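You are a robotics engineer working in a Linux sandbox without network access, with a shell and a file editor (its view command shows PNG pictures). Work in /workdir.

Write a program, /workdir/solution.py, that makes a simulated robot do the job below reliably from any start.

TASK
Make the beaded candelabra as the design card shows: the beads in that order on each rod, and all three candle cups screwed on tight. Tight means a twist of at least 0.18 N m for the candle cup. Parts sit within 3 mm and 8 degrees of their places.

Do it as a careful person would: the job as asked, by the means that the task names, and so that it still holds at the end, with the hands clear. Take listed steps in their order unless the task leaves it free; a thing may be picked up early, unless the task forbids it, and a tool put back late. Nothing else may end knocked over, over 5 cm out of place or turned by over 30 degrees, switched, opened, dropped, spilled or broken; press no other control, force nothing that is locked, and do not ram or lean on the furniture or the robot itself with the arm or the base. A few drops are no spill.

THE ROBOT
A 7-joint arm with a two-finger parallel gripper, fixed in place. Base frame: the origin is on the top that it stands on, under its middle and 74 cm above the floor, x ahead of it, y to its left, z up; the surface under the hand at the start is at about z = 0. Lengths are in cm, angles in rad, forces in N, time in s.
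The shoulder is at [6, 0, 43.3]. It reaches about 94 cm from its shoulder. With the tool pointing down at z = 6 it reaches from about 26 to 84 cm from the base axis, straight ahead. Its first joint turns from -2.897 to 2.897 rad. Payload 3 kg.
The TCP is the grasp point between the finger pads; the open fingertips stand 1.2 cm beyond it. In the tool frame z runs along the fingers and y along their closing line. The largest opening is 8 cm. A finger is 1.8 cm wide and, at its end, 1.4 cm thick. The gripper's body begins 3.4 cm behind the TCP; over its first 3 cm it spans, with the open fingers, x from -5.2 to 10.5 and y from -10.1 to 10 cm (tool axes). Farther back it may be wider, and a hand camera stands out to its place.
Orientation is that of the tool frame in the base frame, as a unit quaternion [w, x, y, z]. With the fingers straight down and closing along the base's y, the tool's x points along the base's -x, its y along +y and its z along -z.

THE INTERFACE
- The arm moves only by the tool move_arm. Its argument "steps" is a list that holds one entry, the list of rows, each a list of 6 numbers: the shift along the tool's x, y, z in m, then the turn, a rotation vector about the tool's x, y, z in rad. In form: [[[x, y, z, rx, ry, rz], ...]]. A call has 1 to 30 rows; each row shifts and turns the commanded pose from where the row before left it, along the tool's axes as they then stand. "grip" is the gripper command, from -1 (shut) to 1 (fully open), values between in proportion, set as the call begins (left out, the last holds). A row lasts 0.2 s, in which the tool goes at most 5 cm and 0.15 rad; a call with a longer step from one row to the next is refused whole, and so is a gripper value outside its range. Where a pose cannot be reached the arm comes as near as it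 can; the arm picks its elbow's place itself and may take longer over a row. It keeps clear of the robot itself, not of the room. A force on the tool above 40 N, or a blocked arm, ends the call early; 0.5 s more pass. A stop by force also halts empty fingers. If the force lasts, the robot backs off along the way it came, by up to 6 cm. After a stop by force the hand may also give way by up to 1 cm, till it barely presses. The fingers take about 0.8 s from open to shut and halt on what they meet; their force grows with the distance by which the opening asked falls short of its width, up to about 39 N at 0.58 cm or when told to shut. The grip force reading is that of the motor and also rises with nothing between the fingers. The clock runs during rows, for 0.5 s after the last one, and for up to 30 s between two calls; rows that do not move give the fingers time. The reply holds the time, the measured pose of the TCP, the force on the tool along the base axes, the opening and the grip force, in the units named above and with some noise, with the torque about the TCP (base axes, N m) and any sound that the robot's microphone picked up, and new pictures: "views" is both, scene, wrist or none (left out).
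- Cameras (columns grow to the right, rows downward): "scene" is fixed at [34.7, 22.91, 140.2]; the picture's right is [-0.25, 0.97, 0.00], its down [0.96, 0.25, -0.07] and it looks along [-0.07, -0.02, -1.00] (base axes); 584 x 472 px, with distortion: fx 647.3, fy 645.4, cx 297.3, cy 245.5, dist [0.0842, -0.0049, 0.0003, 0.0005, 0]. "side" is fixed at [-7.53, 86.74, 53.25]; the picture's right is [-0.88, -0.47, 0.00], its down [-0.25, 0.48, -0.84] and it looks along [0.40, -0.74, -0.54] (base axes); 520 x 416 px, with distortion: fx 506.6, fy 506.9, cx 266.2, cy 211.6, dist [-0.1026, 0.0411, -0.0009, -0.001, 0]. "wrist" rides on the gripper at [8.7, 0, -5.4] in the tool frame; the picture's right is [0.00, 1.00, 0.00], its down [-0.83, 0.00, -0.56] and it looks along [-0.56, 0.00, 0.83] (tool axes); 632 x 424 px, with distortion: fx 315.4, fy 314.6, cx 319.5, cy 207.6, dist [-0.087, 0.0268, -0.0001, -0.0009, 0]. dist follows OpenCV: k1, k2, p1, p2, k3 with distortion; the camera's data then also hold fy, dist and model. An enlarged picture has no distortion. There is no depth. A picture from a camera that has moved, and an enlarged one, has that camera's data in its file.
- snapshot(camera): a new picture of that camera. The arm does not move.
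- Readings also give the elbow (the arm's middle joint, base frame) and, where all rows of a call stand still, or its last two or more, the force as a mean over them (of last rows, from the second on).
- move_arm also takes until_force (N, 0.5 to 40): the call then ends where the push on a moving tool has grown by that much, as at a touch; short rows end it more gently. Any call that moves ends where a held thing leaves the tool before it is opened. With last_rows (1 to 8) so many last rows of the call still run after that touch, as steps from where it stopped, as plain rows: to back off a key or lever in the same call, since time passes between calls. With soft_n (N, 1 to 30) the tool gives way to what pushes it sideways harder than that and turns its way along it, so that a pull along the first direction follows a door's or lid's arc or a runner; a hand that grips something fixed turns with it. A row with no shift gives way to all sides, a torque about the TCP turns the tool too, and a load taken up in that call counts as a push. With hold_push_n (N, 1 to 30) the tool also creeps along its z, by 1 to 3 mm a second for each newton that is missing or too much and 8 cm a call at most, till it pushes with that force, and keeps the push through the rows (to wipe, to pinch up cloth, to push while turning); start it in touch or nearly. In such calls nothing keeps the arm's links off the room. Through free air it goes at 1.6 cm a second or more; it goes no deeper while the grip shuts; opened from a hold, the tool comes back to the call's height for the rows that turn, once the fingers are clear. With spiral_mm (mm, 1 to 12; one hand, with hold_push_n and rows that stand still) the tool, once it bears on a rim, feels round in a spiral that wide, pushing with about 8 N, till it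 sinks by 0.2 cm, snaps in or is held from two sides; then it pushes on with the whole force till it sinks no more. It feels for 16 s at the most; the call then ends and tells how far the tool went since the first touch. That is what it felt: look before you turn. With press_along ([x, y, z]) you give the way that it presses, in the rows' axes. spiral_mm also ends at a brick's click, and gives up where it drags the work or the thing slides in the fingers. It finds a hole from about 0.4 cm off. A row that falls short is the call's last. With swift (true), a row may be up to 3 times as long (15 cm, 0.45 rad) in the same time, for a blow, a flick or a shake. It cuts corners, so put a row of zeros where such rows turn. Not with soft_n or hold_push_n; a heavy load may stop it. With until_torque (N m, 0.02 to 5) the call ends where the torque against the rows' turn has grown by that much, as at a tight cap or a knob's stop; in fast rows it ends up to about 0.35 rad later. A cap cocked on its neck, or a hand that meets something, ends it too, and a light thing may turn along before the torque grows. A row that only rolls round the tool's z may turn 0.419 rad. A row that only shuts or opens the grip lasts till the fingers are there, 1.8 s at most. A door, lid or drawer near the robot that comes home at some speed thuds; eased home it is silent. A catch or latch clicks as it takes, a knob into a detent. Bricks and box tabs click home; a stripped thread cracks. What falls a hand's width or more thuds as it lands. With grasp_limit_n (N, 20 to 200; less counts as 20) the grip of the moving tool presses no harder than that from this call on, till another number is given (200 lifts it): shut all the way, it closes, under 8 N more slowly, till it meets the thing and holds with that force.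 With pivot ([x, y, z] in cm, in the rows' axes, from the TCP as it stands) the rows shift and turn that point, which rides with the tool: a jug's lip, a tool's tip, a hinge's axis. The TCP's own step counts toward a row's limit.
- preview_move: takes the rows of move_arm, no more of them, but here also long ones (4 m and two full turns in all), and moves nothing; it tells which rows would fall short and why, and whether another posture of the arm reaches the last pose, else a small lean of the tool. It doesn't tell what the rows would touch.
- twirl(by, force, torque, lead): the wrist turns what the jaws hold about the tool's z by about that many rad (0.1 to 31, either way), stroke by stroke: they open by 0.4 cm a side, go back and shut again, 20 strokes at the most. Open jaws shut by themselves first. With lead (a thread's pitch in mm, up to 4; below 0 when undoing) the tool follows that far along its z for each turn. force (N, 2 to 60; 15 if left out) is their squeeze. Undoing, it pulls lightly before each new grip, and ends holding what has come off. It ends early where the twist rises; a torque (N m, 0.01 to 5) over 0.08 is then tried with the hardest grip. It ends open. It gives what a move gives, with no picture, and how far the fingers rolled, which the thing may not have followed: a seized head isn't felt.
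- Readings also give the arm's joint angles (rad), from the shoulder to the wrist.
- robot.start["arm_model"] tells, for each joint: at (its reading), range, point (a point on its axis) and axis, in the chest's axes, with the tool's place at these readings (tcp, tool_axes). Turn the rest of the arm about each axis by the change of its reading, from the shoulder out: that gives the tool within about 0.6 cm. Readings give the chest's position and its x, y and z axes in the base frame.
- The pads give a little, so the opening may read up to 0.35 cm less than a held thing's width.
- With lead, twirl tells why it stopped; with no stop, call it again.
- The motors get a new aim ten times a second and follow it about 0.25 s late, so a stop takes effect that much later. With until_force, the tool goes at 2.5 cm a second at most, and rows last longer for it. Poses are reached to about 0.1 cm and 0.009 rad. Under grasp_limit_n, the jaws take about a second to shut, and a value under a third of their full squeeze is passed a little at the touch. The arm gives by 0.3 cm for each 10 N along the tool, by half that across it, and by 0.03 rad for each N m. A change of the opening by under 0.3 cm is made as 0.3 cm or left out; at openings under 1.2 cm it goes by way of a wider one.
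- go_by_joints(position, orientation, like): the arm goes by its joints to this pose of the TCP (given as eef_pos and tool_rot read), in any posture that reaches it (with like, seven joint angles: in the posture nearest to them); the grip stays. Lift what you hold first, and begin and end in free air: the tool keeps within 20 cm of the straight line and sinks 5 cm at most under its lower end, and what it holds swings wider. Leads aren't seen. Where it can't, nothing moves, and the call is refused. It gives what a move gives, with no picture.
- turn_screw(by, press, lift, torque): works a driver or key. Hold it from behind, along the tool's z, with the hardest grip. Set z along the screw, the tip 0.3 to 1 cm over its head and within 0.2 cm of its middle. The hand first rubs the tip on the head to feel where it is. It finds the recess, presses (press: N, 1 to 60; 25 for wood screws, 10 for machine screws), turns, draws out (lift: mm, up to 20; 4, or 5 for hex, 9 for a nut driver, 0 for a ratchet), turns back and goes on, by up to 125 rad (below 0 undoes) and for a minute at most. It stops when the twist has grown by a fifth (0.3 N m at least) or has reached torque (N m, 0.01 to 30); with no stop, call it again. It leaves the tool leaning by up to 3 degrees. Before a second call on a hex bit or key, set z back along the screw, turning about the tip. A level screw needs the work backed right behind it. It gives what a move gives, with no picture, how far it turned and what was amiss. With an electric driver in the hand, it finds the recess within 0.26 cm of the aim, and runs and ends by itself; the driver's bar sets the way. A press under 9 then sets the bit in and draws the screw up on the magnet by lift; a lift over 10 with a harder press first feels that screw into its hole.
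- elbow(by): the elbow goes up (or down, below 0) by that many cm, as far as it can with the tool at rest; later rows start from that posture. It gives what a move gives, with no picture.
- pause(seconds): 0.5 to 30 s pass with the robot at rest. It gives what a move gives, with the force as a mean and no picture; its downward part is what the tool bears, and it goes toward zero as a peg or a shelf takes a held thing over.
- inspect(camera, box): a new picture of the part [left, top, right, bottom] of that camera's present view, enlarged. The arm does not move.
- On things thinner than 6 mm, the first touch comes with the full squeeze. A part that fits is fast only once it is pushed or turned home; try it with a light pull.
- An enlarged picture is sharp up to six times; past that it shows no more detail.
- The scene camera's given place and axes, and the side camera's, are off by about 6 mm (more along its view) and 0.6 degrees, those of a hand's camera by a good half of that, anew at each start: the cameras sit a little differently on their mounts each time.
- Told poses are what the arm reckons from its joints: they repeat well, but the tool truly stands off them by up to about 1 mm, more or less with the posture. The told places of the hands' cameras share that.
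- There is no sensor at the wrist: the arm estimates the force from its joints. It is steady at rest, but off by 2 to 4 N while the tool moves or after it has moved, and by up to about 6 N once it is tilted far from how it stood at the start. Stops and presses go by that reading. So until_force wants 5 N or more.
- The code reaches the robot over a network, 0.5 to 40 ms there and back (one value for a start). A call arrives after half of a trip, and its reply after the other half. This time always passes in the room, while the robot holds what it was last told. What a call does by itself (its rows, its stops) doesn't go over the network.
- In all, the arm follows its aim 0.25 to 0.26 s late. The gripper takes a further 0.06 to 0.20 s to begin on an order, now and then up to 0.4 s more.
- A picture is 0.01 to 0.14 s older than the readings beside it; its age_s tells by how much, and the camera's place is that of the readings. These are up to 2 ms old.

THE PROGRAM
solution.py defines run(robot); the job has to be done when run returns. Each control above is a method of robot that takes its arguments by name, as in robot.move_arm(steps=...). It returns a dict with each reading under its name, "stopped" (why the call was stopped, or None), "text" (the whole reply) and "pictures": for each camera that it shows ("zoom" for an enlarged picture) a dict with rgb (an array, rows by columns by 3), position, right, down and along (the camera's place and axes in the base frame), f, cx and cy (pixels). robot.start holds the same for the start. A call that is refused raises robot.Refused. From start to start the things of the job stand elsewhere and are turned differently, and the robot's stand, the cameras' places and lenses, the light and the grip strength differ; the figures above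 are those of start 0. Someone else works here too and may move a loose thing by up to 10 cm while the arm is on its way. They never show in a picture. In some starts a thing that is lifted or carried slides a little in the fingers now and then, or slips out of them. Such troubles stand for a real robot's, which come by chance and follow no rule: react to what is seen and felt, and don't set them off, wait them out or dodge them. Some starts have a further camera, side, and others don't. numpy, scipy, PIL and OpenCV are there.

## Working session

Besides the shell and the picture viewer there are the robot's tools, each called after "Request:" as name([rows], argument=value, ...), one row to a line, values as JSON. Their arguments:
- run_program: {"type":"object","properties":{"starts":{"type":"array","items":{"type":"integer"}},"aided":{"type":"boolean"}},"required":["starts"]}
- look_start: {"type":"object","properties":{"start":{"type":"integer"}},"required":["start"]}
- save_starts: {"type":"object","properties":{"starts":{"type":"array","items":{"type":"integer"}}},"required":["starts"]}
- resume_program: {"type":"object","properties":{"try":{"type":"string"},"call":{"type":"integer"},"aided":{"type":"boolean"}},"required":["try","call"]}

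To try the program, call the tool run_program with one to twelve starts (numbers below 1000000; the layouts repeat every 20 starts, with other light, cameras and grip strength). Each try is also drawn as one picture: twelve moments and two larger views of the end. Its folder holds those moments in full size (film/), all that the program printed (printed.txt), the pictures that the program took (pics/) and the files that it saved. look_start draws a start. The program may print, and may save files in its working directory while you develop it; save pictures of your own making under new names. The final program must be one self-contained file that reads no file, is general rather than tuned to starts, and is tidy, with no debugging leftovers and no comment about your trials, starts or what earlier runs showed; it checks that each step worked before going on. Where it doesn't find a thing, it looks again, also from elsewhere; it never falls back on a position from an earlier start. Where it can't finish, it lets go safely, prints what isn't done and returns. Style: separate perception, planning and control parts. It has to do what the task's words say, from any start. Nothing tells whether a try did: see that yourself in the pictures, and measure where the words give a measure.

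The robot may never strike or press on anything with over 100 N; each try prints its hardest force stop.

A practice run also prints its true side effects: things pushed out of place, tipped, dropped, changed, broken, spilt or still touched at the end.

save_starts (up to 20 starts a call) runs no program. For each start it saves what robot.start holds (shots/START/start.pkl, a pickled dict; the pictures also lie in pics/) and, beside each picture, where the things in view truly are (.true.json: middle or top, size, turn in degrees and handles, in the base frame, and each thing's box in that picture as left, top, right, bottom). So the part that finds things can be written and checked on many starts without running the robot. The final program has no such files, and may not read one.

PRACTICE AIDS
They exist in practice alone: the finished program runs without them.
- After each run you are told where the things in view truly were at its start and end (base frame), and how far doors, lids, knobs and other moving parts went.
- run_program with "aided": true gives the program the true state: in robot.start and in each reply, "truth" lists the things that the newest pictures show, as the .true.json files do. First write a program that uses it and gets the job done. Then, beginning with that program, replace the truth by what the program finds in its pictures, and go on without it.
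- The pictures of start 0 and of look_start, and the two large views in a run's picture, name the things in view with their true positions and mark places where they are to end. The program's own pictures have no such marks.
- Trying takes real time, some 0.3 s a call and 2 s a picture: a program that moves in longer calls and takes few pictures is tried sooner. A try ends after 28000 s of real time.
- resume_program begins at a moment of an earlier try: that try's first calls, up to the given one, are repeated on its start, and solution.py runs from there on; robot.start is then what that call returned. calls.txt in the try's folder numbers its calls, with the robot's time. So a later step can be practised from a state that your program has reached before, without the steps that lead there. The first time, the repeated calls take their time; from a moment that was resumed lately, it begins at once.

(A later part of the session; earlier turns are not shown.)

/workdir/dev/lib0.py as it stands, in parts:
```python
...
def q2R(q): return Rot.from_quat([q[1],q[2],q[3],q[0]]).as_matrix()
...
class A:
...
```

Request:
run_program(starts=[0,2,4,8,13,15,17,6])

```text
start 0: the program ran to its end; ended at 56 s after 71 calls; force stops 0; side effects: none; picture: runs/004_start0/film.png
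truly, at the start (base frame, cm): candelabra base middle [29.0, 13.2, 7.5], turned -109.0 degrees; spacer bead middle [35.9, 37.7, 1.3], turned -59.0 degrees; round bead middle [32.5, 42.7, 2.1], turned -85.0 degrees; barrel bead middle [19.7, 49.1, 1.3], turned -81.0 degrees; spacer bead middle [27.6, 47.2, 1.3], turned 99.0 degrees; spacer bead middle [27.6, -12.7, 1.3], turned -62.0 degrees; round bead middle [21.8, -10.7, 1.4], turned -78.0 degrees; barrel bead middle [32.1, -0.9, 1.2], turned -167.0 degrees; spacer bead middle [41.8, -10.4, 1.3], turned -56.0 degrees; spacer bead middle [22.2, -21.9, 0.8], turned -139.0 degrees; round bead middle [41.9, 48.9, 2.1], turned -179.0 degrees; disc bead middle [35.9, -6.0, 1.4], turned 71.0 degrees; barrel bead middle [32.4, 26.9, 1.3], turned -172.0 degrees; disc bead middle [32.3, -13.6, 1.4], turned 5.0 degrees; round bead middle [26.0, 39.2, 2.1], turned -76.0 degrees; spacer bead middle [30.4, -18.0, 1.3], turned 86.0 degrees
truly, at the end (base frame, cm): candelabra base middle [29.0, 13.2, 7.5], turned -109.0 degrees; spacer bead middle [35.9, 37.7, 1.3], turned -59.0 degrees; round bead middle [32.5, 42.7, 2.1], turned -85.0 degrees; barrel bead middle [19.7, 49.1, 1.3], turned -81.0 degrees; spacer bead middle [27.6, 47.2, 1.3], turned 99.0 degrees; spacer bead middle [27.6, -12.7, 1.3], turned -62.0 degrees; round bead middle [21.8, -10.7, 1.4], turned -78.0 degrees; barrel bead middle [32.1, -0.9, 1.2], turned -167.0 degrees; spacer bead middle [41.8, -10.4, 1.3], turned -56.0 degrees; spacer bead middle [22.2, -21.9, 0.8], turned -139.0 degrees; round bead middle [41.9, 48.9, 2.1], turned -179.0 degrees; disc bead middle [35.9, -6.0, 1.4], turned 71.0 degrees; barrel bead middle [32.4, 26.9, 1.3], turned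 -172.0 degrees; disc bead middle [32.3, -13.6, 1.4], turned 5.0 degrees; round bead middle [26.0, 39.2, 2.1], turned -76.0 degrees; spacer bead middle [30.4, -18.0, 1.3], turned 86.0 degrees

start 2: the program ran to its end; ended at 54 s after 71 calls; force stops 0; side effects: none; picture: runs/004_start2/film.png
truly, at the start (base frame, cm): candelabra base middle [30.8, -3.6, 7.5], turned -14.0 degrees; spacer bead middle [53.2, 13.4, 1.3], turned -72.0 degrees; round bead middle [49.2, 19.5, 2.1], turned 82.0 degrees; barrel bead middle [57.4, 18.1, 2.1], turned 122.0 degrees; spacer bead middle [41.4, 12.6, 1.3], turned 162.0 degrees; spacer bead middle [6.3, -21.7, 1.3], turned -39.0 degrees; round bead middle [1.0, -41.9, 1.3], turned 46.0 degrees; barrel bead middle [11.6, -17.3, 2.1], turned -68.0 degrees; spacer bead middle [22.1, -31.1, 1.3], turned -75.0 degrees; spacer bead middle [-0.1, -24.5, 0.5], turned 25.0 degrees; round bead middle [53.1, 23.0, 2.1], turned 82.0 degrees; disc bead middle [24.5, -26.0, 1.4], turned -107.0 degrees; barrel bead middle [45.7, 7.7, 2.1], turned 162.0 degrees; disc bead middle [16.6, -28.9, 1.4], turned -117.0 degrees; round bead middle [45.3, 16.1, 2.1], turned -118.0 degrees; spacer bead middle [14.2, -24.0, 1.3], turned 171.0 degrees
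truly, at the end (base frame, cm): candelabra base middle [30.8, -3.6, 7.5], turned -14.0 degrees; spacer bead middle [53.2, 13.4, 1.3], turned -72.0 degrees; round bead middle [49.2, 19.5, 2.1], turned 82.0 degrees; barrel bead middle [57.4, 18.1, 2.1], turned 122.0 degrees; spacer bead middle [41.4, 12.6, 1.3], turned 162.0 degrees; spacer bead middle [6.3, -21.7, 1.3], turned -39.0 degrees; round bead middle [1.0, -41.9, 1.3], turned 46.0 degrees; barrel bead middle [11.6, -17.3, 2.1], turned -68.0 degrees; spacer bead middle [22.1, -31.1, 1.3], turned -75.0 degrees; spacer bead middle [-0.1, -24.5, 0.5], turned 25.0 degrees; round bead middle [53.1, 23.0, 2.1], turned 82.0 degrees; disc bead middle [24.5, -26.0, 1.4], turned -107.0 degrees; barrel bead middle [45.7, 7.7, 2.1], turned 162.0 degrees; disc bead middle [16.6, -28.9, 1.4], turned -117.0 degrees; round bead middle [45.3, 16.1, 2.1], turned -118.0 degrees; spacer bead middle [14.2, -24.0, 1.3], turned 171.0 degrees

start 4: the program ran to its end; ended at 56 s after 71 calls; force stops 0; side effects: none; picture: runs/004_start4/film.png
truly, at the start (base frame, cm): candelabra base middle [35.6, 13.0, 7.5], turned -93.0 degrees; spacer bead middle [27.0, 46.1, 1.3], turned -8.0 degrees; round bead middle [40.8, 33.3, 2.1], turned -40.0 degrees; barrel bead middle [33.0, 48.8, 2.1], turned 170.0 degrees; spacer bead middle [35.7, 29.3, 0.5], turned 109.0 degrees; spacer bead middle [28.0, -20.7, 1.3], turned 155.0 degrees; round bead middle [22.3, -25.5, 1.4], turned -75.0 degrees; barrel bead middle [27.1, -13.7, 2.1], turned -126.0 degrees; spacer bead middle [37.2, -11.1, 1.3], turned 98.0 degrees; spacer bead middle [22.0, -12.0, 0.7], turned 171.0 degrees; round bead middle [21.4,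 55.4, 1.5], turned -64.0 degrees; disc bead middle [34.2, -3.2, 1.1], turned 15.0 degrees; barrel bead middle [30.8, 33.5, 2.1], turned 161.0 degrees; disc bead middle [33.0, -16.6, 1.4], turned -110.0 degrees; round bead middle [32.4, 43.5, 2.1], turned -144.0 degrees; spacer bead middle [42.5, -4.8, 1.3], turned 33.0 degrees
truly, at the end (base frame, cm): candelabra base middle [35.6, 13.0, 7.5], turned -93.0 degrees; spacer bead middle [27.0, 46.1, 1.3], turned -8.0 degrees; round bead middle [40.8, 33.3, 2.1], turned -40.0 degrees; barrel bead middle [33.0, 48.8, 2.1], turned 170.0 degrees; spacer bead middle [35.7, 29.3, 0.5], turned 109.0 degrees; spacer bead middle [28.0, -20.7, 1.3], turned 155.0 degrees; round bead middle [22.3, -25.5, 1.4], turned -75.0 degrees; barrel bead middle [27.1, -13.7, 2.1], turned -126.0 degrees; spacer bead middle [37.2, -11.1, 1.3], turned 98.0 degrees; spacer bead middle [22.0, -12.0, 0.7], turned 171.0 degrees; round bead middle [21.4, 55.4, 1.5], turned -64.0 degrees; disc bead middle [34.2, -3.2, 1.1], turned 15.0 degrees; barrel bead middle [30.8, 33.5, 2.1], turned 161.0 degrees; disc bead middle [33.0, -16.6, 1.4], turned -110.0 degrees; round bead middle [32.4, 43.5, 2.1], turned -144.0 degrees; spacer bead middle [42.5, -4.8, 1.3], turned 33.0 degrees

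start 8: the program ran to its end; ended at 55 s after 71 calls; force stops 0; side effects: none; picture: runs/004_start8/film.png
truly, at the start (base frame, cm): candelabra base middle [40.8, 1.8, 7.5], turned -142.0 degrees; spacer bead middle [44.1, 18.5, 0.5], turned 47.0 degrees; round bead middle [21.5, 23.1, 2.1], turned -40.0 degrees; barrel bead middle [35.9, 28.6, 1.2], turned 135.0 degrees; spacer bead middle [25.6, 11.5, 0.9], turned -5.0 degrees; spacer bead middle [54.1, -18.8, 1.3], turned 48.0 degrees; round bead middle [80.6, -13.5, 1.3], turned 18.0 degrees; barrel bead middle [59.5, -20.8, 2.1], turned -27.0 degrees; spacer bead middle [66.7, -9.1, 1.3], turned 15.0 degrees; spacer bead middle [62.0, -24.5, 1.3], turned 136.0 degrees; round bead middle [17.2, 28.4, 2.1], turned -71.0 degrees; disc bead middle [55.4, -8.9, 1.4], turned -144.0 degrees; barrel bead middle [26.7, 19.0, 2.1], turned 91.0 degrees; disc bead middle [62.8, -16.2, 1.4], turned -64.0 degrees; round bead middle [19.9, 17.6, 2.1], turned -25.0 degrees; spacer bead middle [58.8, -13.1, 1.3], turned -178.0 degrees
truly, at the end (base frame, cm): candelabra base middle [40.8, 1.8, 7.5], turned -142.0 degrees; spacer bead middle [44.1, 18.5, 0.5], turned 47.0 degrees; round bead middle [21.5, 23.1, 2.1], turned -40.0 degrees; barrel bead middle [35.9, 28.6, 1.2], turned 135.0 degrees; spacer bead middle [25.6, 11.5, 0.9], turned -5.0 degrees; spacer bead middle [54.1, -18.8, 1.3], turned 48.0 degrees; round bead middle [80.6, -13.5, 1.3], turned 18.0 degrees; barrel bead middle [59.5, -20.8, 2.1], turned -27.0 degrees; spacer bead middle [66.7, -9.1, 1.3], turned 15.0 degrees; spacer bead middle [62.0, -24.5, 1.3], turned 136.0 degrees; round bead middle [17.2, 28.4, 2.1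], turned -71.0 degrees; disc bead middle [55.4, -8.9, 1.4], turned -144.0 degrees; barrel bead middle [26.7, 19.0, 2.1], turned 91.0 degrees; disc bead middle [62.8, -16.2, 1.4], turned -64.0 degrees; round bead middle [19.9, 17.6, 2.1], turned -25.0 degrees; spacer bead middle [58.8, -13.1, 1.3], turned -178.0 degrees

start 13: the program ran to its end; ended at 55 s after 71 calls; force stops 0; side effects: none; picture: runs/004_start13/film.png
truly, at the start (base frame, cm): candelabra base middle [33.5, 13.5, 7.5], turned -90.0 degrees; spacer bead middle [40.4, 44.4, 1.3], turned 90.0 degrees; round bead middle [26.5, 43.6, 2.1], turned 130.0 degrees; barrel bead middle [33.0, 48.8, 2.1], turned 170.0 degrees; spacer bead middle [27.9, 30.1, 0.9], turned -69.0 degrees; spacer bead middle [40.5, -10.3, 1.3], turned -74.0 degrees; round bead middle [53.3, -20.7, 1.3], turned 14.0 degrees; barrel bead middle [25.5, -15.0, 2.1], turned 174.0 degrees; spacer bead middle [33.7, -12.0, 1.3], turned -148.0 degrees; spacer bead middle [44.4, -23.3, 1.3], turned 155.0 degrees; round bead middle [45.2, 49.5, 1.4], turned 50.0 degrees; disc bead middle [24.2, -3.0, 0.9], turned -1.0 degrees; barrel bead middle [33.8, 37.8, 2.1], turned 170.0 degrees; disc bead middle [33.9, -17.2, 1.4], turned -108.0 degrees; round bead middle [26.5, 38.4, 2.1], turned -70.0 degrees; spacer bead middle [42.2, -4.5, 1.3], turned 111.0 degrees
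truly, at the end (base frame, cm): candelabra base middle [33.5, 13.5, 7.5], turned -90.0 degrees; spacer bead middle [40.4, 44.4, 1.3], turned 90.0 degrees; round bead middle [26.5, 43.6, 2.1], turned 130.0 degrees; barrel bead middle [33.0, 48.8, 2.1], turned 170.0 degrees; spacer bead middle [27.9, 30.1, 0.9], turned -69.0 degrees; spacer bead middle [40.5, -10.3, 1.3], turned -74.0 degrees; round bead middle [53.3, -20.7, 1.3], turned 14.0 degrees; barrel bead middle [25.5, -15.0, 2.1], turned 174.0 degrees; spacer bead middle [33.7, -12.0, 1.3], turned -148.0 degrees; spacer bead middle [44.4, -23.3, 1.3], turned 155.0 degrees; round bead middle [45.2, 49.5, 1.4], turned 50.0 degrees; disc bead middle [24.2, -3.0, 0.9], turned -1.0 degrees; barrel bead middle [33.8, 37.8, 2.1], turned 170.0 degrees; disc bead middle [33.9, -17.2, 1.4], turned -108.0 degrees; round bead middle [26.5, 38.4, 2.1], turned -70.0 degrees; spacer bead middle [42.2, -4.5, 1.3], turned 111.0 degrees

start 15: the program ran to its end; ended at 55 s after 71 calls; force stops 0; side effects: none; picture: runs/004_start15/film.png
truly, at the start (base frame, cm): candelabra base middle [25.2, 14.7, 7.5], turned 108.0 degrees; spacer bead middle [16.9, 38.6, 1.3], turned -31.0 degrees; round bead middle [22.7, 34.2, 1.5], turned 36.0 degrees; barrel bead middle [-1.4, 30.0, 1.2], turned -154.0 degrees; spacer bead middle [3.0, 36.6, 1.3], turned -173.0 degrees; spacer bead middle [41.6, -2.9, 1.3], turned -129.0 degrees; round bead middle [51.4, -9.5, 2.1], turned 153.0 degrees; barrel bead middle [37.3, 0.2, 2.1], turned -145.0 degrees; spacer bead middle [45.8, -6.2, 1.3], turned -66.0 degrees; spacer bead middle [47.2, -12.6, 1.3], turned -172.0 degrees; round bead middle [20.3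, 47.9, 1.5], turned -60.0 degrees; disc bead middle [39.8, 5.3, 1.4], turned 97.0 degrees; barrel bead middle [7.7, 33.3, 2.1], turned -25.0 degrees; disc bead middle [49.2, -2.5, 1.4], turned -65.0 degrees; round bead middle [10.4, 36.9, 2.1], turned -128.0 degrees; spacer bead middle [45.3, 8.8, 1.3], turned -71.0 degrees
truly, at the end (base frame, cm): candelabra base middle [25.2, 14.7, 7.5], turned 108.0 degrees; spacer bead middle [16.9, 38.6, 1.3], turned -31.0 degrees; round bead middle [22.7, 34.2, 1.5], turned 36.0 degrees; barrel bead middle [-1.4, 30.0, 1.2], turned -154.0 degrees; spacer bead middle [3.0, 36.6, 1.3], turned -173.0 degrees; spacer bead middle [41.6, -2.9, 1.3], turned -129.0 degrees; round bead middle [51.4, -9.5, 2.1], turned 153.0 degrees; barrel bead middle [37.3, 0.2, 2.1], turned -145.0 degrees; spacer bead middle [45.8, -6.2, 1.3], turned -66.0 degrees; spacer bead middle [47.2, -12.6, 1.3], turned -172.0 degrees; round bead middle [20.3, 47.9, 1.5], turned -60.0 degrees; disc bead middle [39.8, 5.3, 1.4], turned 97.0 degrees; barrel bead middle [7.7, 33.3, 2.1], turned -25.0 degrees; disc bead middle [49.2, -2.5, 1.4], turned -65.0 degrees; round bead middle [10.4, 36.9, 2.1], turned -128.0 degrees; spacer bead middle [45.3, 8.8, 1.3], turned -71.0 degrees

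start 17: the program ran to its end; ended at 57 s after 71 calls; force stops 0; side effects: none; picture: runs/004_start17/film.png
truly, at the start (base frame, cm): 
truly, at the end (base frame, cm):

start 6: the program ran to its end; ended at 56 s after 71 calls; force stops 0; side effects: none; picture: runs/004_start6/film.png
truly, at the start (base frame, cm): candelabra base middle [37.5, 11.5, 7.5], turned -89.0 degrees; spacer bead middle [31.0, 42.2, 1.3], turned 0.0 degrees; round bead middle [26.5, 43.6, 2.1], turned 130.0 degrees; barrel bead middle [33.0, 48.8, 2.1], turned 170.0 degrees; spacer bead middle [26.5, 33.2, 1.3], turned -150.0 degrees; spacer bead middle [26.5, -16.6, 1.3], turned 90.0 degrees; round bead middle [30.5, -27.3, 1.5], turned -7.0 degrees; barrel bead middle [27.3, 0.2, 1.3], turned -16.0 degrees; spacer bead middle [40.9, -10.2, 1.3], turned -69.0 degrees; spacer bead middle [38.3, -25.1, 0.8], turned 133.0 degrees; round bead middle [39.7, 49.9, 2.1], turned 122.0 degrees; disc bead middle [34.9, -10.6, 1.4], turned -139.0 degrees; barrel bead middle [33.0, 33.2, 2.1], turned -150.0 degrees; disc bead middle [34.8, -19.6, 1.4], turned 96.0 degrees; round bead middle [26.5, 38.4, 2.1], turned -70.0 degrees; spacer bead middle [26.6, -7.9, 1.3], turned 160.0 degrees
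truly, at the end (base frame, cm): candelabra base middle [37.5, 11.5, 7.5], turned -89.0 degrees; spacer bead middle [31.0, 42.2, 1.3], turned 0.0 degrees; round bead middle [26.5, 43.6, 2.1], turned 130.0 degrees; barrel bead middle [33.0, 48.8, 2.1], turned 170.0 degrees; spacer bead middle [26.5, 33.2, 1.3], turned -150.0 degrees; spacer bead middle [26.5, -16.6, 1.3], turned 90.0 degrees; round bead middle [30.5, -27.3, 1.5], turned -7.0 degrees; barrel bead middle [27.3, 0.2, 1.3], turned -16.0 degrees; spacer bead middle [40.9, -10.2, 1.3], turned -69.0 degrees; spacer bead middle [38.3, -25.1, 0.8], turned 133.0 degrees; round bead middle [39.7, 49.9, 2.1], turned 122.0 degrees; disc bead middle [34.9, -10.6, 1.4], turned -139.0 degrees; barrel bead middle [33.0, 33.2, 2.1], turned -150.0 degrees; disc bead middle [34.8, -19.6, 1.4], turned 96.0 degrees; round bead middle [26.5, 38.4, 2.1], turned -70.0 degrees; spacer bead middle [26.6, -7.9, 1.3], turned 160.0 degrees
```

```bash
cd /workdir; cat > dev/sv.py <<'E'
import pickle,cv2,numpy as np,sys
def load(s): return pickle.load(open(f'/workdir/runs/004_start{s}/survey.pkl','rb'))
if __name__=='__main__':
    ims=[]
    for s,ks in [(13,[3,6,9]),(13,[16,18,20]),(2,[0,5,22])]:
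        V=load(s); ims.append(np.hstack([V[k]['rgb'][:,:,::-1] for k in ks]))
    cv2.imwrite('/workdir/tmp/a.png',np.vstack(ims))
E
python3 dev/sv.py
```

```text
(no output)
```

View /workdir/tmp/a.png

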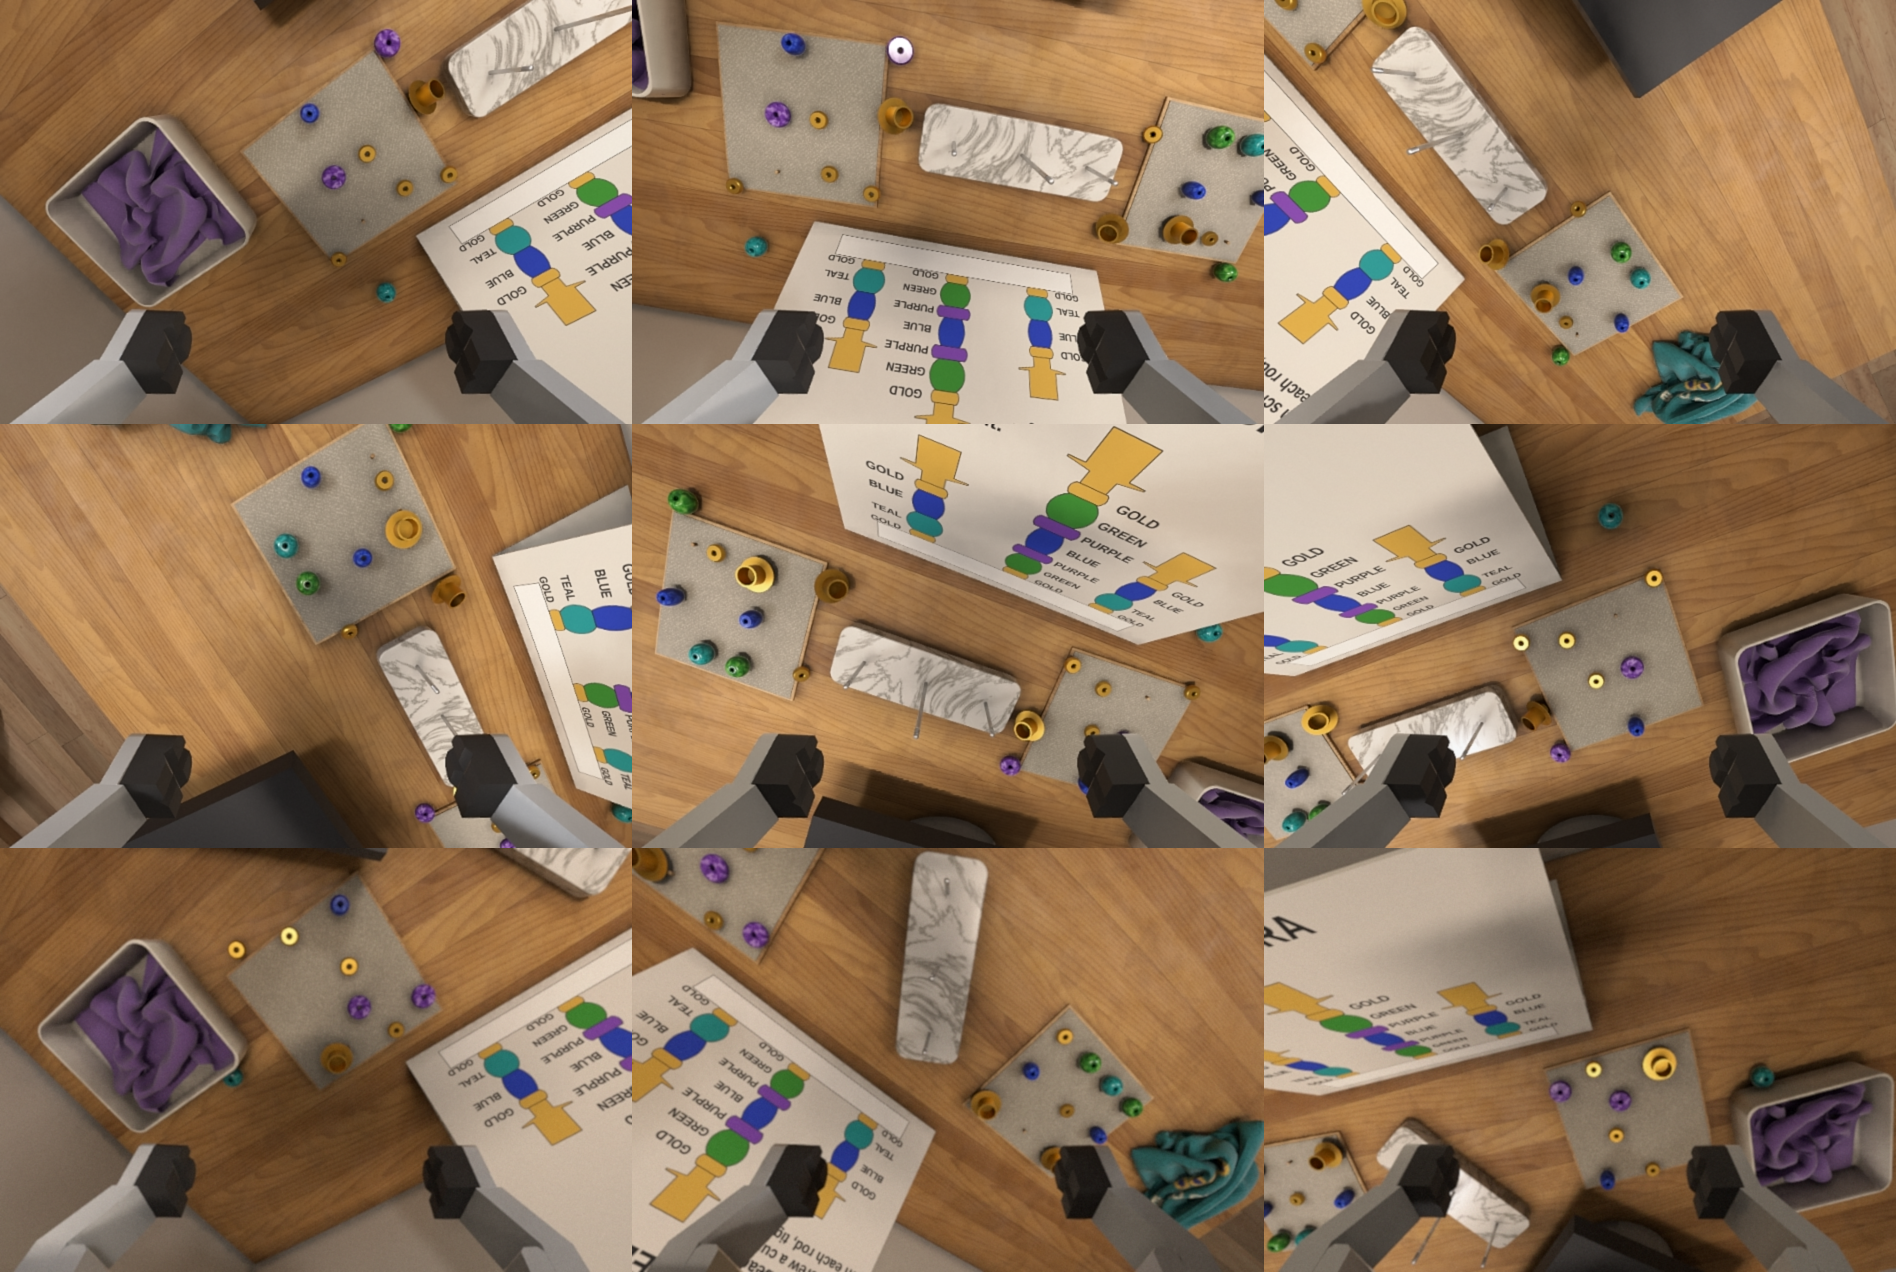

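```bash
cd /workdir; cat > dev/cal.py <<'E'
import numpy as np,cv2,pickle,time
from scipy.optimize import least_squares
from scipy.spatial.transform import Rotation as Rot
from sv import load
from lib0 import q2R
np.set_printoptions(precision=3,suppress=True,linewidth=170)
def K(p): return np.array([[p['f'],0,p['cx']],[0,p.get('fy',p['f']),p['cy']],[0,0,1]])
def axes(p):
    u,_,v=np.linalg.svd(np.column_stack([p['right'],p['down'],p['along']])); return u@v
def calib(V,useplane=True,off=0.0):
    sift=cv2.SIFT_create(1500,contrastThreshold=0.015); F=[]
    for p in V:
        g=cv2.cvtColor(p['rgb'],cv2.COLOR_RGB2GRAY); m=np.full(g.shape,255,np.uint8); m[295:,:205]=0; m[295:,435:]=0
        k,d=sift.detectAndCompute(g,m); uv=np.array([x.pt for x in k])+off
        n=cv2.undistortPointsIter(uv[:,None],K(p),p['dist'],None,None,(3,20,1e-6))[:,0]
        F.append((np.c_[n,np.ones(len(n))],d))
    C=np.array([p['position'] for p in V]); A=np.array([axes(p) for p in V])
    I,J,a,b=[],[],[],[]; bf=cv2.BFMatcher()
    for i in range(len(V)):
        for j in range(i):
            if np.linalg.norm(C[i]-C[j])>35: continue
            for m,n in bf.knnMatch(F[i][1],F[j][1],k=2):
                if m.distance<0.7*n.distance: I.append(i);J.append(j);a.append(F[i][0][m.queryIdx]);b.append(F[j][0][m.trainIdx])
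    I,J,a,b=map(np.array,(I,J,a,b))
    def tri(x):
        Cc=C+A@x[:3]; Ac=A@Rot.from_rotvec(x[3:6]).as_matrix()
        u=np.einsum('nij,nj->ni',Ac[I],a); v=np.einsum('nij,nj->ni',Ac[J],b); w=Cc[J]-Cc[I]; n=np.cross(u,v); nn=(n*n).sum(1)
        s=(np.cross(w,v)*n).sum(1)/nn; t=(np.cross(w,u)*n).sum(1)/nn
        return (w*n).sum(1)/np.sqrt(nn),(Cc[I]+s[:,None]*u+Cc[J]+t[:,None]*v)/2,s,np.sqrt(nn)
    g,P,s,ang=tri(np.zeros(6)); ok=(abs(g)<2.5)&(s>5)&(P[:,2]>-3)&(P[:,2]<30)
    I,J,a,b=I[ok],J[ok],a[ok],b[ok]
    x=np.zeros(6)
    for sc in (0.3,0.08):
        x=least_squares(lambda x:np.r_[tri(x)[0],x[:3]*0.1,x[3:]*5],x,loss='cauchy',f_scale=sc,x_scale=[1,1,1,.02,.02,.02]).x
    g,P,s,ang=tri(x); good=abs(g)<0.15
    return x,g,P[good&(ang>0.4)],I,J
if __name__=='__main__':
  for s in [0,2,4,8,13,15,17,6]:
    V=[v for v in load(s) if v['cam']=='wrist']; t=time.time()
    x,g,P,I,J=calib(V)
    R=q2R(V[0]['tool_rot']); A=axes(V[0]); m=R.T@(V[0]['position']-V[0]['eef_pos'])
    h,e=np.histogram(P[:,2],np.arange(-1,3.5,.1))
    print(s,x[:3],np.degrees(x[3:]),len(g),((I>12)&(J<13)).sum(),'mad',np.median(abs(g)).round(3),'told',m,'true',m+R.T@A@x[:3],round(time.time()-t,1))
    print('   z peaks',[(round(e[i]+.05,2),int(h[i])) for i in np.argsort(-h)[:7]])
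E
cd dev; python3 cal.py
```

```text
0 [-0.137  0.66  -1.075] [-0.348 -0.133 -0.126] 8748 1788 mad 0.028 told [ 8.668 -0.012 -5.45 ] true [ 8.725 -0.147 -6.71 ] 3.1
   z peaks [(np.float64(1.75), 250), (np.float64(1.65), 195), (np.float64(1.85), 128), (np.float64(1.55), 87), (np.float64(1.95), 53), (np.float64(2.55), 34), (np.float64(2.45), 33)]
2 [ 0.452  1.025 -3.394] [-0.216 -0.34  -0.099] 6127 1197 mad 0.036 told [ 8.677 -0.062 -5.49 ] true [ 9.73   0.387 -8.876] 3.0
   z peaks [(np.float64(3.35), 43), (np.float64(3.25), 18), (np.float64(3.05), 6), (np.float64(2.95), 4), (np.float64(3.15), 3), (np.float64(2.15), 1), (np.float64(2.65), 1)]
4 [ 0.186  0.215 -0.12 ] [-0.052 -0.147 -0.136] 10403 2101 mad 0.027 told [ 8.684  0.051 -5.477] true [ 8.574  0.237 -5.698] 3.6
   z peaks [(np.float64(2.85), 1479), (np.float64(0.25), 704), (np.float64(2.95), 529), (np.float64(0.35), 380), (np.float64(2.75), 315), (np.float64(0.15), 296), (np.float64(0.45), 86)]
8 [ 0.304  0.053 -0.624] [-0.055  0.201 -0.142] 7571 1649 mad 0.031 told [ 8.697  0.092 -5.446] true [ 9.005  0.396 -5.99 ] 3.4
   z peaks [(np.float64(1.35), 534), (np.float64(1.25), 371), (np.float64(1.45), 151), (np.float64(1.15), 106), (np.float64(3.15), 55), (np.float64(1.55), 46), (np.float64(3.25), 36)]
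13 [ 0.054  0.458 -0.423] [ 0.201 -0.001 -0.084] 10220 2058 mad 0.025 told [ 8.668 -0.07  -5.45 ] true [ 8.526 -0.016 -6.058] 3.6
   z peaks [(np.float64(1.55), 464), (np.float64(1.65), 338), (np.float64(1.45), 169), (np.float64(1.75), 122), (np.float64(1.35), 51), (np.float64(2.35), 37), (np.float64(1.85), 31)]
15 [ 0.122  0.795 -1.07 ] [-0.193  0.068 -0.198] 6898 1559 mad 0.032 told [ 8.631  0.012 -5.512] true [ 8.573  0.132 -6.843] 3.3
   z peaks [(np.float64(2.05), 150), (np.float64(1.95), 131), (np.float64(2.15), 76), (np.float64(1.85), 71), (np.float64(1.75), 37), (np.float64(2.25), 35), (np.float64(1.65), 19)]
17 [ 0.081 -0.393  1.129] [-0.021  0.221 -0.476] 7362 1663 mad 0.033 told [ 8.666 -0.05  -5.44 ] true [ 8.356  0.032 -4.285] 3.6
   z peaks [(np.float64(1.35), 537), (np.float64(1.45), 492), (np.float64(1.25), 83), (np.float64(1.55), 76), (np.float64(-0.95), 65), (np.float64(-0.85), 25), (np.float64(0.75), 24)]
6 [ 0.121  0.31  -0.943] [-0.267 -0.045  0.169] 7235 1236 mad 0.034 told [ 8.728  0.041 -5.438] true [ 9.002  0.161 -6.392] 3.5
   z peaks [(np.float64(1.75), 122), (np.float64(1.85), 80), (np.float64(1.65), 68), (np.float64(1.95), 35), (np.float64(1.55), 29), (np.float64(2.25), 26), (np.float64(2.05), 21)]
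```

```bash
cd /workdir/dev; python3 - <<'E'
s=open('cal.py').read()
s=s.replace("F.append((np.c_[n,np.ones(len(n))],d))","""hsv=cv2.cvtColor(cv2.blur(p['rgb'],(5,5)),cv2.COLOR_RGB2HSV); c=hsv[uv[:,1].astype(int),uv[:,0].astype(int)]
        F.append((np.c_[n,np.ones(len(n))],d,(c[:,0]>5)&(c[:,0]<20)&(c[:,1]>110)))""")
s=s.replace("I,J,a,b=[],[],[],[]","I,J,a,b,W=[],[],[],[],[]").replace("I.append(i);","W.append(F[i][2][m.queryIdx]);I.append(i);").replace("I,J,a,b=map(np.array,(I,J,a,b))","I,J,a,b,W=map(np.array,(I,J,a,b,W))").replace("I,J,a,b=I[ok],J[ok],a[ok],b[ok]","I,J,a,b,W=I[ok],J[ok],a[ok],b[ok],W[ok]")
s=s.replace("""    for sc in (0.3,0.08):
        x=least_squares(lambda x:np.r_[tri(x)[0],x[:3]*0.1,x[3:]*5]""","""    def res(x):
        g,P,s,ang=tri(x); return np.r_[g,(P[:,2]*ang)[W]*0.7,x[:3]*0.1,x[3:]*5]
    for sc in (0.3,0.06):
        x=least_squares(res""")
s=s.replace("np.arange(-1,3.5,.1)","np.arange(-1,3.5,.05)").replace("(round(e[i]+.05,2),int(h[i]))","(float(round(e[i]+.025,3)),int(h[i]))").replace("[:7]","[:9]")
open('cal.py','w').write(s)
E
python3 cal.py; sed -i 's/x,g,P,I,J=calib(V)/x,g,P,I,J=calib(V,off=float(__import__("os").environ.get("OFF",0)))/' cal.py; OFF=0.25 python3 cal.py | grep mad;  OFF=-0.25 python3 cal.py | grep mad
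```

```text
0 [-0.132  0.138  0.506] [-0.338 -0.141 -0.123] 8748 1788 mad 0.028 told [ 8.668 -0.012 -5.45 ] true [ 8.269 -0.144 -5.109] 3.5
   z peaks [(2.575, 676), (2.525, 548), (2.625, 266), (2.475, 186), (0.025, 135), (-0.075, 122), (-0.025, 116), (2.675, 97), (-0.125, 77)]
2 [ 0.45  -0.065 -0.134] [-0.208 -0.335 -0.102] 6127 1197 mad 0.036 told [ 8.677 -0.062 -5.49 ] true [ 8.806  0.388 -5.565] 3.1
   z peaks [(2.575, 291), (2.525, 273), (2.625, 182), (2.475, 176), (2.425, 80), (2.675, 61), (-0.075, 55), (-0.125, 53), (0.025, 47)]
4 [0.184 0.127 0.119] [-0.064 -0.144 -0.135] 10403 2101 mad 0.027 told [ 8.684  0.051 -5.477] true [ 8.513  0.235 -5.45 ] 3.7
   z peaks [(2.625, 815), (2.575, 752), (0.025, 365), (-0.025, 362), (2.525, 298), (2.675, 275), (-0.075, 225), (0.075, 211), (-0.125, 121)]
8 [ 0.307 -0.348  0.575] [-0.052  0.198 -0.144] 7571 1649 mad 0.032 told [ 8.697  0.092 -5.446] true [ 8.659  0.398 -4.774] 3.9
   z peaks [(2.575, 508), (2.625, 327), (2.525, 323), (-0.025, 307), (0.025, 263), (-0.075, 173), (0.075, 164), (2.475, 162), (2.675, 104)]
13 [ 0.049 -0.024  1.02 ] [ 0.201  0.005 -0.081] 10220 2058 mad 0.026 told [ 8.668 -0.07  -5.45 ] true [ 8.116 -0.021 -4.593] 3.6
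   z peaks [(2.575, 1203), (2.625, 617), (2.525, 571), (-0.025, 266), (0.025, 222), (-0.075, 171), (2.675, 161), (0.075, 157), (2.475, 141)]
15 [0.13  0.171 0.763] [-0.202  0.058 -0.195] 6898 1559 mad 0.033 told [ 8.631  0.012 -5.512] true [ 8.061  0.142 -4.976] 3.2
   z peaks [(2.575, 391), (2.625, 386), (2.525, 257), (2.675, 163), (2.475, 124), (-0.025, 93), (2.725, 79), (0.025, 75), (-0.075, 65)]
17 [ 0.086 -0.019  0.072] [-0.009  0.216 -0.477] 7362 1663 mad 0.033 told [ 8.666 -0.05  -5.44 ] true [ 8.642  0.036 -5.37 ] 3.8
   z peaks [(0.025, 380), (2.575, 380), (-0.025, 324), (2.625, 256), (-0.075, 254), (2.525, 252), (0.075, 238), (-0.125, 128), (2.675, 112)]
6 [ 0.122 -0.225  0.683] [-0.259 -0.048  0.175] 7235 1236 mad 0.034 told [ 8.728  0.041 -5.438] true [ 8.531  0.163 -4.746] 3.6
   z peaks [(2.525, 655), (2.575, 509), (2.475, 432), (2.625, 223), (2.425, 167), (2.675, 62), (-0.025, 56), (-0.075, 55), (2.375, 55)]
0 [-0.158  0.118  0.51 ] [-0.32  -0.15  -0.121] 8750 1788 mad 0.028 told [ 8.668 -0.012 -5.45 ] true [ 8.283 -0.169 -5.095] 3.4
2 [ 0.424 -0.083 -0.13 ] [-0.188 -0.343 -0.101] 6127 1197 mad 0.036 told [ 8.677 -0.062 -5.49 ] true [ 8.82   0.361 -5.552] 3.2
4 [0.158 0.103 0.121] [-0.049 -0.153 -0.133] 10403 2101 mad 0.027 told [ 8.684  0.051 -5.477] true [ 8.531  0.209 -5.436] 3.8
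8 [ 0.281 -0.374  0.577] [-0.04   0.189 -0.143] 7570 1649 mad 0.032 told [ 8.697  0.092 -5.446] true [ 8.679  0.372 -4.758] 3.7
13 [ 0.024 -0.047  1.022] [ 0.215 -0.005 -0.08 ] 10224 2062 mad 0.025 told [ 8.668 -0.07  -5.45 ] true [ 8.133 -0.046 -4.578] 3.7
15 [0.106 0.15  0.766] [-0.186  0.047 -0.193] 6897 1560 mad 0.033 told [ 8.631  0.012 -5.512] true [ 8.077  0.118 -4.961] 3.4
17 [ 0.058 -0.046  0.074] [ 0.002  0.207 -0.476] 7363 1665 mad 0.033 told [ 8.666 -0.05  -5.44 ] true [ 8.663  0.008 -5.353] 3.8
6 [ 0.096 -0.244  0.686] [-0.239 -0.056  0.176] 7236 1237 mad 0.034 told [ 8.728  0.041 -5.438] true [ 8.545  0.137 -4.733] 3.4
0 [-0.107  0.158  0.502] [-0.358 -0.131 -0.125] 8750 1790 mad 0.028 told [ 8.668 -0.012 -5.45 ] true [ 8.255 -0.118 -5.123] 3.4
2 [ 0.477 -0.046 -0.138] [-0.228 -0.327 -0.104] 6130 1199 mad 0.037 told [ 8.677 -0.062 -5.49 ] true [ 8.793  0.414 -5.579] 3.2
4 [0.211 0.15  0.117] [-0.079 -0.135 -0.136] 10404 2101 mad 0.027 told [ 8.684  0.051 -5.477] true [ 8.495  0.262 -5.465] 3.8
8 [ 0.334 -0.323  0.573] [-0.064  0.207 -0.145] 7573 1651 mad 0.032 told [ 8.697  0.092 -5.446] true [ 8.639  0.425 -4.79 ] 3.8
13 [ 0.074 -0.001  1.018] [ 0.186  0.015 -0.083] 10219 2056 mad 0.025 told [ 8.668 -0.07  -5.45 ] true [ 8.098  0.004 -4.607] 3.1
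15 [0.155 0.193 0.759] [-0.218  0.068 -0.196] 6897 1558 mad 0.033 told [ 8.631  0.012 -5.512] true [ 8.045  0.167 -4.991] 3.2
17 [0.113 0.007 0.069] [-0.019  0.224 -0.478] 7362 1663 mad 0.033 told [ 8.666 -0.05  -5.44 ] true [ 8.621  0.063 -5.387] 3.7
6 [ 0.148 -0.206  0.677] [-0.28  -0.039  0.173] 7234 1234 mad 0.035 told [ 8.728  0.041 -5.438] true [ 8.519  0.189 -4.762] 3.5
```

```bash
cd /workdir/dev; cat > fchk.py <<'E'
from cal import *
out={}
for s in [0,2,4,8,13,15,17,6]:
    V=[v for v in load(s) if v['cam']=='wrist']
    x,*_=calib(V)
    R=q2R(V[0]['tool_rot']); A=axes(V[0]); m=np.mean([q2R(v['tool_rot']).T@(v['position']-v['eef_pos']) for v in V],0)
    Am=Rot.from_matrix([q2R(v['tool_rot']).T@axes(v) for v in V]).mean().as_matrix()
    med=np.median([cv2.cvtColor(v['rgb'],cv2.COLOR_RGB2GRAY) for v in V],0).astype(np.float32)
    out[s]=dict(x=x,c=m+Am@x[:3],A=Am@Rot.from_rotvec(x[3:]).as_matrix(),med=med,m=m,Am=Am)
pickle.dump(out,open('mounts.pkl','wb'))
E
python3 fchk.py; cat > fchk2.py <<'E'
from cal import *
o=pickle.load(open('mounts.pkl','rb')); p=load(0)[0]
# rectify each finger onto the plane x=+0.9 of the tool frame and register with start 4
def rect(d,y0):
    ys,zs=np.meshgrid(np.arange(-1.5,1.5,.02)+y0,np.arange(2,-1.2,-.02))
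    P=np.stack([0*ys+0.9,ys,zs],-1)-d['c']; P=P@d['A']
    uv=cv2.projectPoints(P.reshape(-1,3),np.zeros(3),np.zeros(3),K(p),p['dist'])[0].reshape(*ys.shape,2).astype(np.float32)
    return cv2.remap(d['med'],uv[...,0],uv[...,1],cv2.INTER_CUBIC)
rows=[]
for y0 in (-4.6,4.6):
    ref=rect(o[4],y0); r=[]
    for s,d in o.items():
        im=rect(d,y0); M=np.eye(2,3,dtype=np.float32)
        cv2.findTransformECC(ref,im,M,cv2.MOTION_TRANSLATION,(3,100,1e-6)); print(s,y0,M[:,2]*.02,d['m'],d['c']); r.append(im)
    rows.append(np.hstack(r))
cv2.imwrite('../tmp/a.png',np.vstack(rows)*1.5)
E
python3 fchk2.py
```

```text
0 -4.6 [-0.026 -0.035] [ 8.691  0.001 -5.445] [ 8.292 -0.131 -5.105]
2 -4.6 [ 0.004 -0.04 ] [ 8.693  0.001 -5.464] [ 8.822  0.451 -5.539]
4 -4.6 [0. 0.] [ 8.687 -0.    -5.459] [ 8.516  0.184 -5.432]
8 -4.6 [ 0.009 -0.08 ] [ 8.679  0.006 -5.446] [ 8.644  0.314 -4.775]
13 -4.6 [ 0.031 -0.041] [ 8.685 -0.001 -5.44 ] [ 8.132  0.048 -4.583]
15 -4.6 [ 0.02  -0.036] [ 8.696 -0.003 -5.473] [ 8.125  0.127 -4.938]
17 -4.6 [ 0.003 -0.   ] [ 8.688  0.004 -5.447] [ 8.663  0.09  -5.377]
6 -4.6 [-0.005 -0.087] [ 8.684 -0.007 -5.444] [ 8.487  0.115 -4.753]
0 4.6 [-0.043 -0.035] [ 8.691  0.001 -5.445] [ 8.292 -0.131 -5.105]
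2 4.6 [ 0.017 -0.048] [ 8.693  0.001 -5.464] [ 8.822  0.451 -5.539]
4 4.6 [-0.  0.] [ 8.687 -0.    -5.459] [ 8.516  0.184 -5.432]
8 4.6 [ 0.005 -0.072] [ 8.679  0.006 -5.446] [ 8.644  0.314 -4.775]
13 4.6 [-0.048 -0.057] [ 8.685 -0.001 -5.44 ] [ 8.132  0.048 -4.583]
15 4.6 [-0.013 -0.049] [ 8.696 -0.003 -5.473] [ 8.125  0.127 -4.938]
17 4.6 [ 0.009 -0.013] [ 8.688  0.004 -5.447] [ 8.663  0.09  -5.377]
6 4.6 [-0.036 -0.098] [ 8.684 -0.007 -5.444] [ 8.487  0.115 -4.753][ WARN:0@0.660] global loadsave.cpp:1063 imwrite_ Unsupported depth image for selected encoder is fallbacked to CV_8U.
```

View /workdir/tmp/a.png

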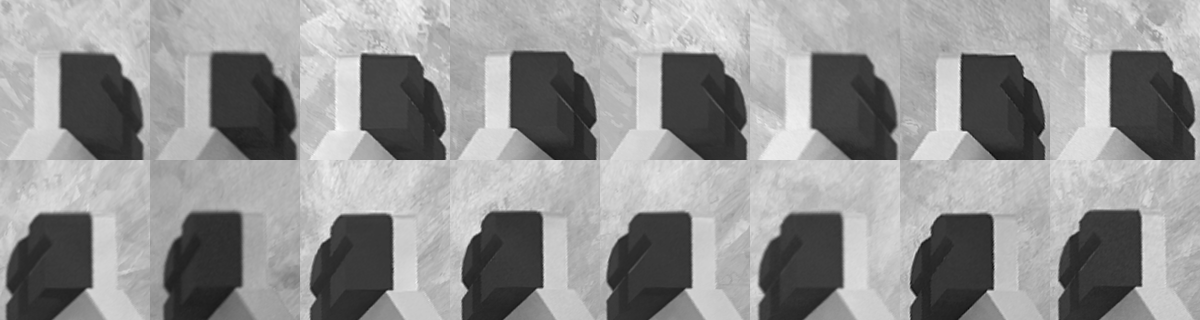

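```bash
cd /workdir/dev; cat > geo.py <<'E'
from cal import *
M=pickle.load(open('/workdir/dev/mounts.pkl','rb'))
class Cam:
    def __init__(s,p,x):
        A=axes(p); s.c=p['position']+A@x[:3]; s.A=A@Rot.from_rotvec(x[3:]).as_matrix(); s.K=K(p); s.d=np.array(p.get('dist',np.zeros(5)),float); s.rgb=p['rgb']
    def proj(s,P):
        P=np.asarray(P,float); return cv2.projectPoints(((P-s.c)@s.A).reshape(-1,3),np.zeros(3),np.zeros(3),s.K,s.d)[0].reshape(*P.shape[:-1],2)
    def plane(s,O,U,W,us,ws):
        P=np.array(O)+us[None,:,None]*np.array(U)+ws[:,None,None]*np.array(W); uv=s.proj(P).astype(np.float32)
        return cv2.remap(s.rgb,uv[...,0],uv[...,1],cv2.INTER_CUBIC)
def grid(im,us,ws,step=1.0):
    im=im[:,:,::-1].copy()
    for u in np.arange(np.ceil(us.min()/step)*step,us.max(),step):
        i=np.argmin(abs(us-u)); im[::4,i]=(0,255,0) if abs(u)>1e-6 else (0,0,255)
    for w in np.arange(np.ceil(ws.min()/step)*step,ws.max(),step):
        i=np.argmin(abs(ws-w)); im[i,::4]=(0,255,0); cv2.putText(im,'%g'%w,(0,i),0,0.4,(0,0,255),1)
    return im
if __name__=='__main__':
    V=[Cam(v,M[4]['x']) for v in load(4) if v['cam']=='wrist']
    a=np.radians(-93); U=[np.cos(a),np.sin(a),0]; us=np.arange(-14,14,.03); ws=np.arange(17,1,-.03)
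    ims=[grid(V[k].plane([35.6,13,0],U,[0,0,1],us,ws),us,ws) for k in (6,8)]
    us2=np.arange(-30,32,1/30); ws2=np.arange(12,-12,-1/30)
    top=grid(V[17].plane([35.6,13,2.6],U,[-U[1],U[0],0],us2,ws2),us2,ws2,2)[:, :1866]
    W=np.hstack(ims); cv2.imwrite('../tmp/a.png',np.vstack([W[:,:1860],top[150:570,:1860]]))
E
python3 geo.py
```

```text
(no output)
```

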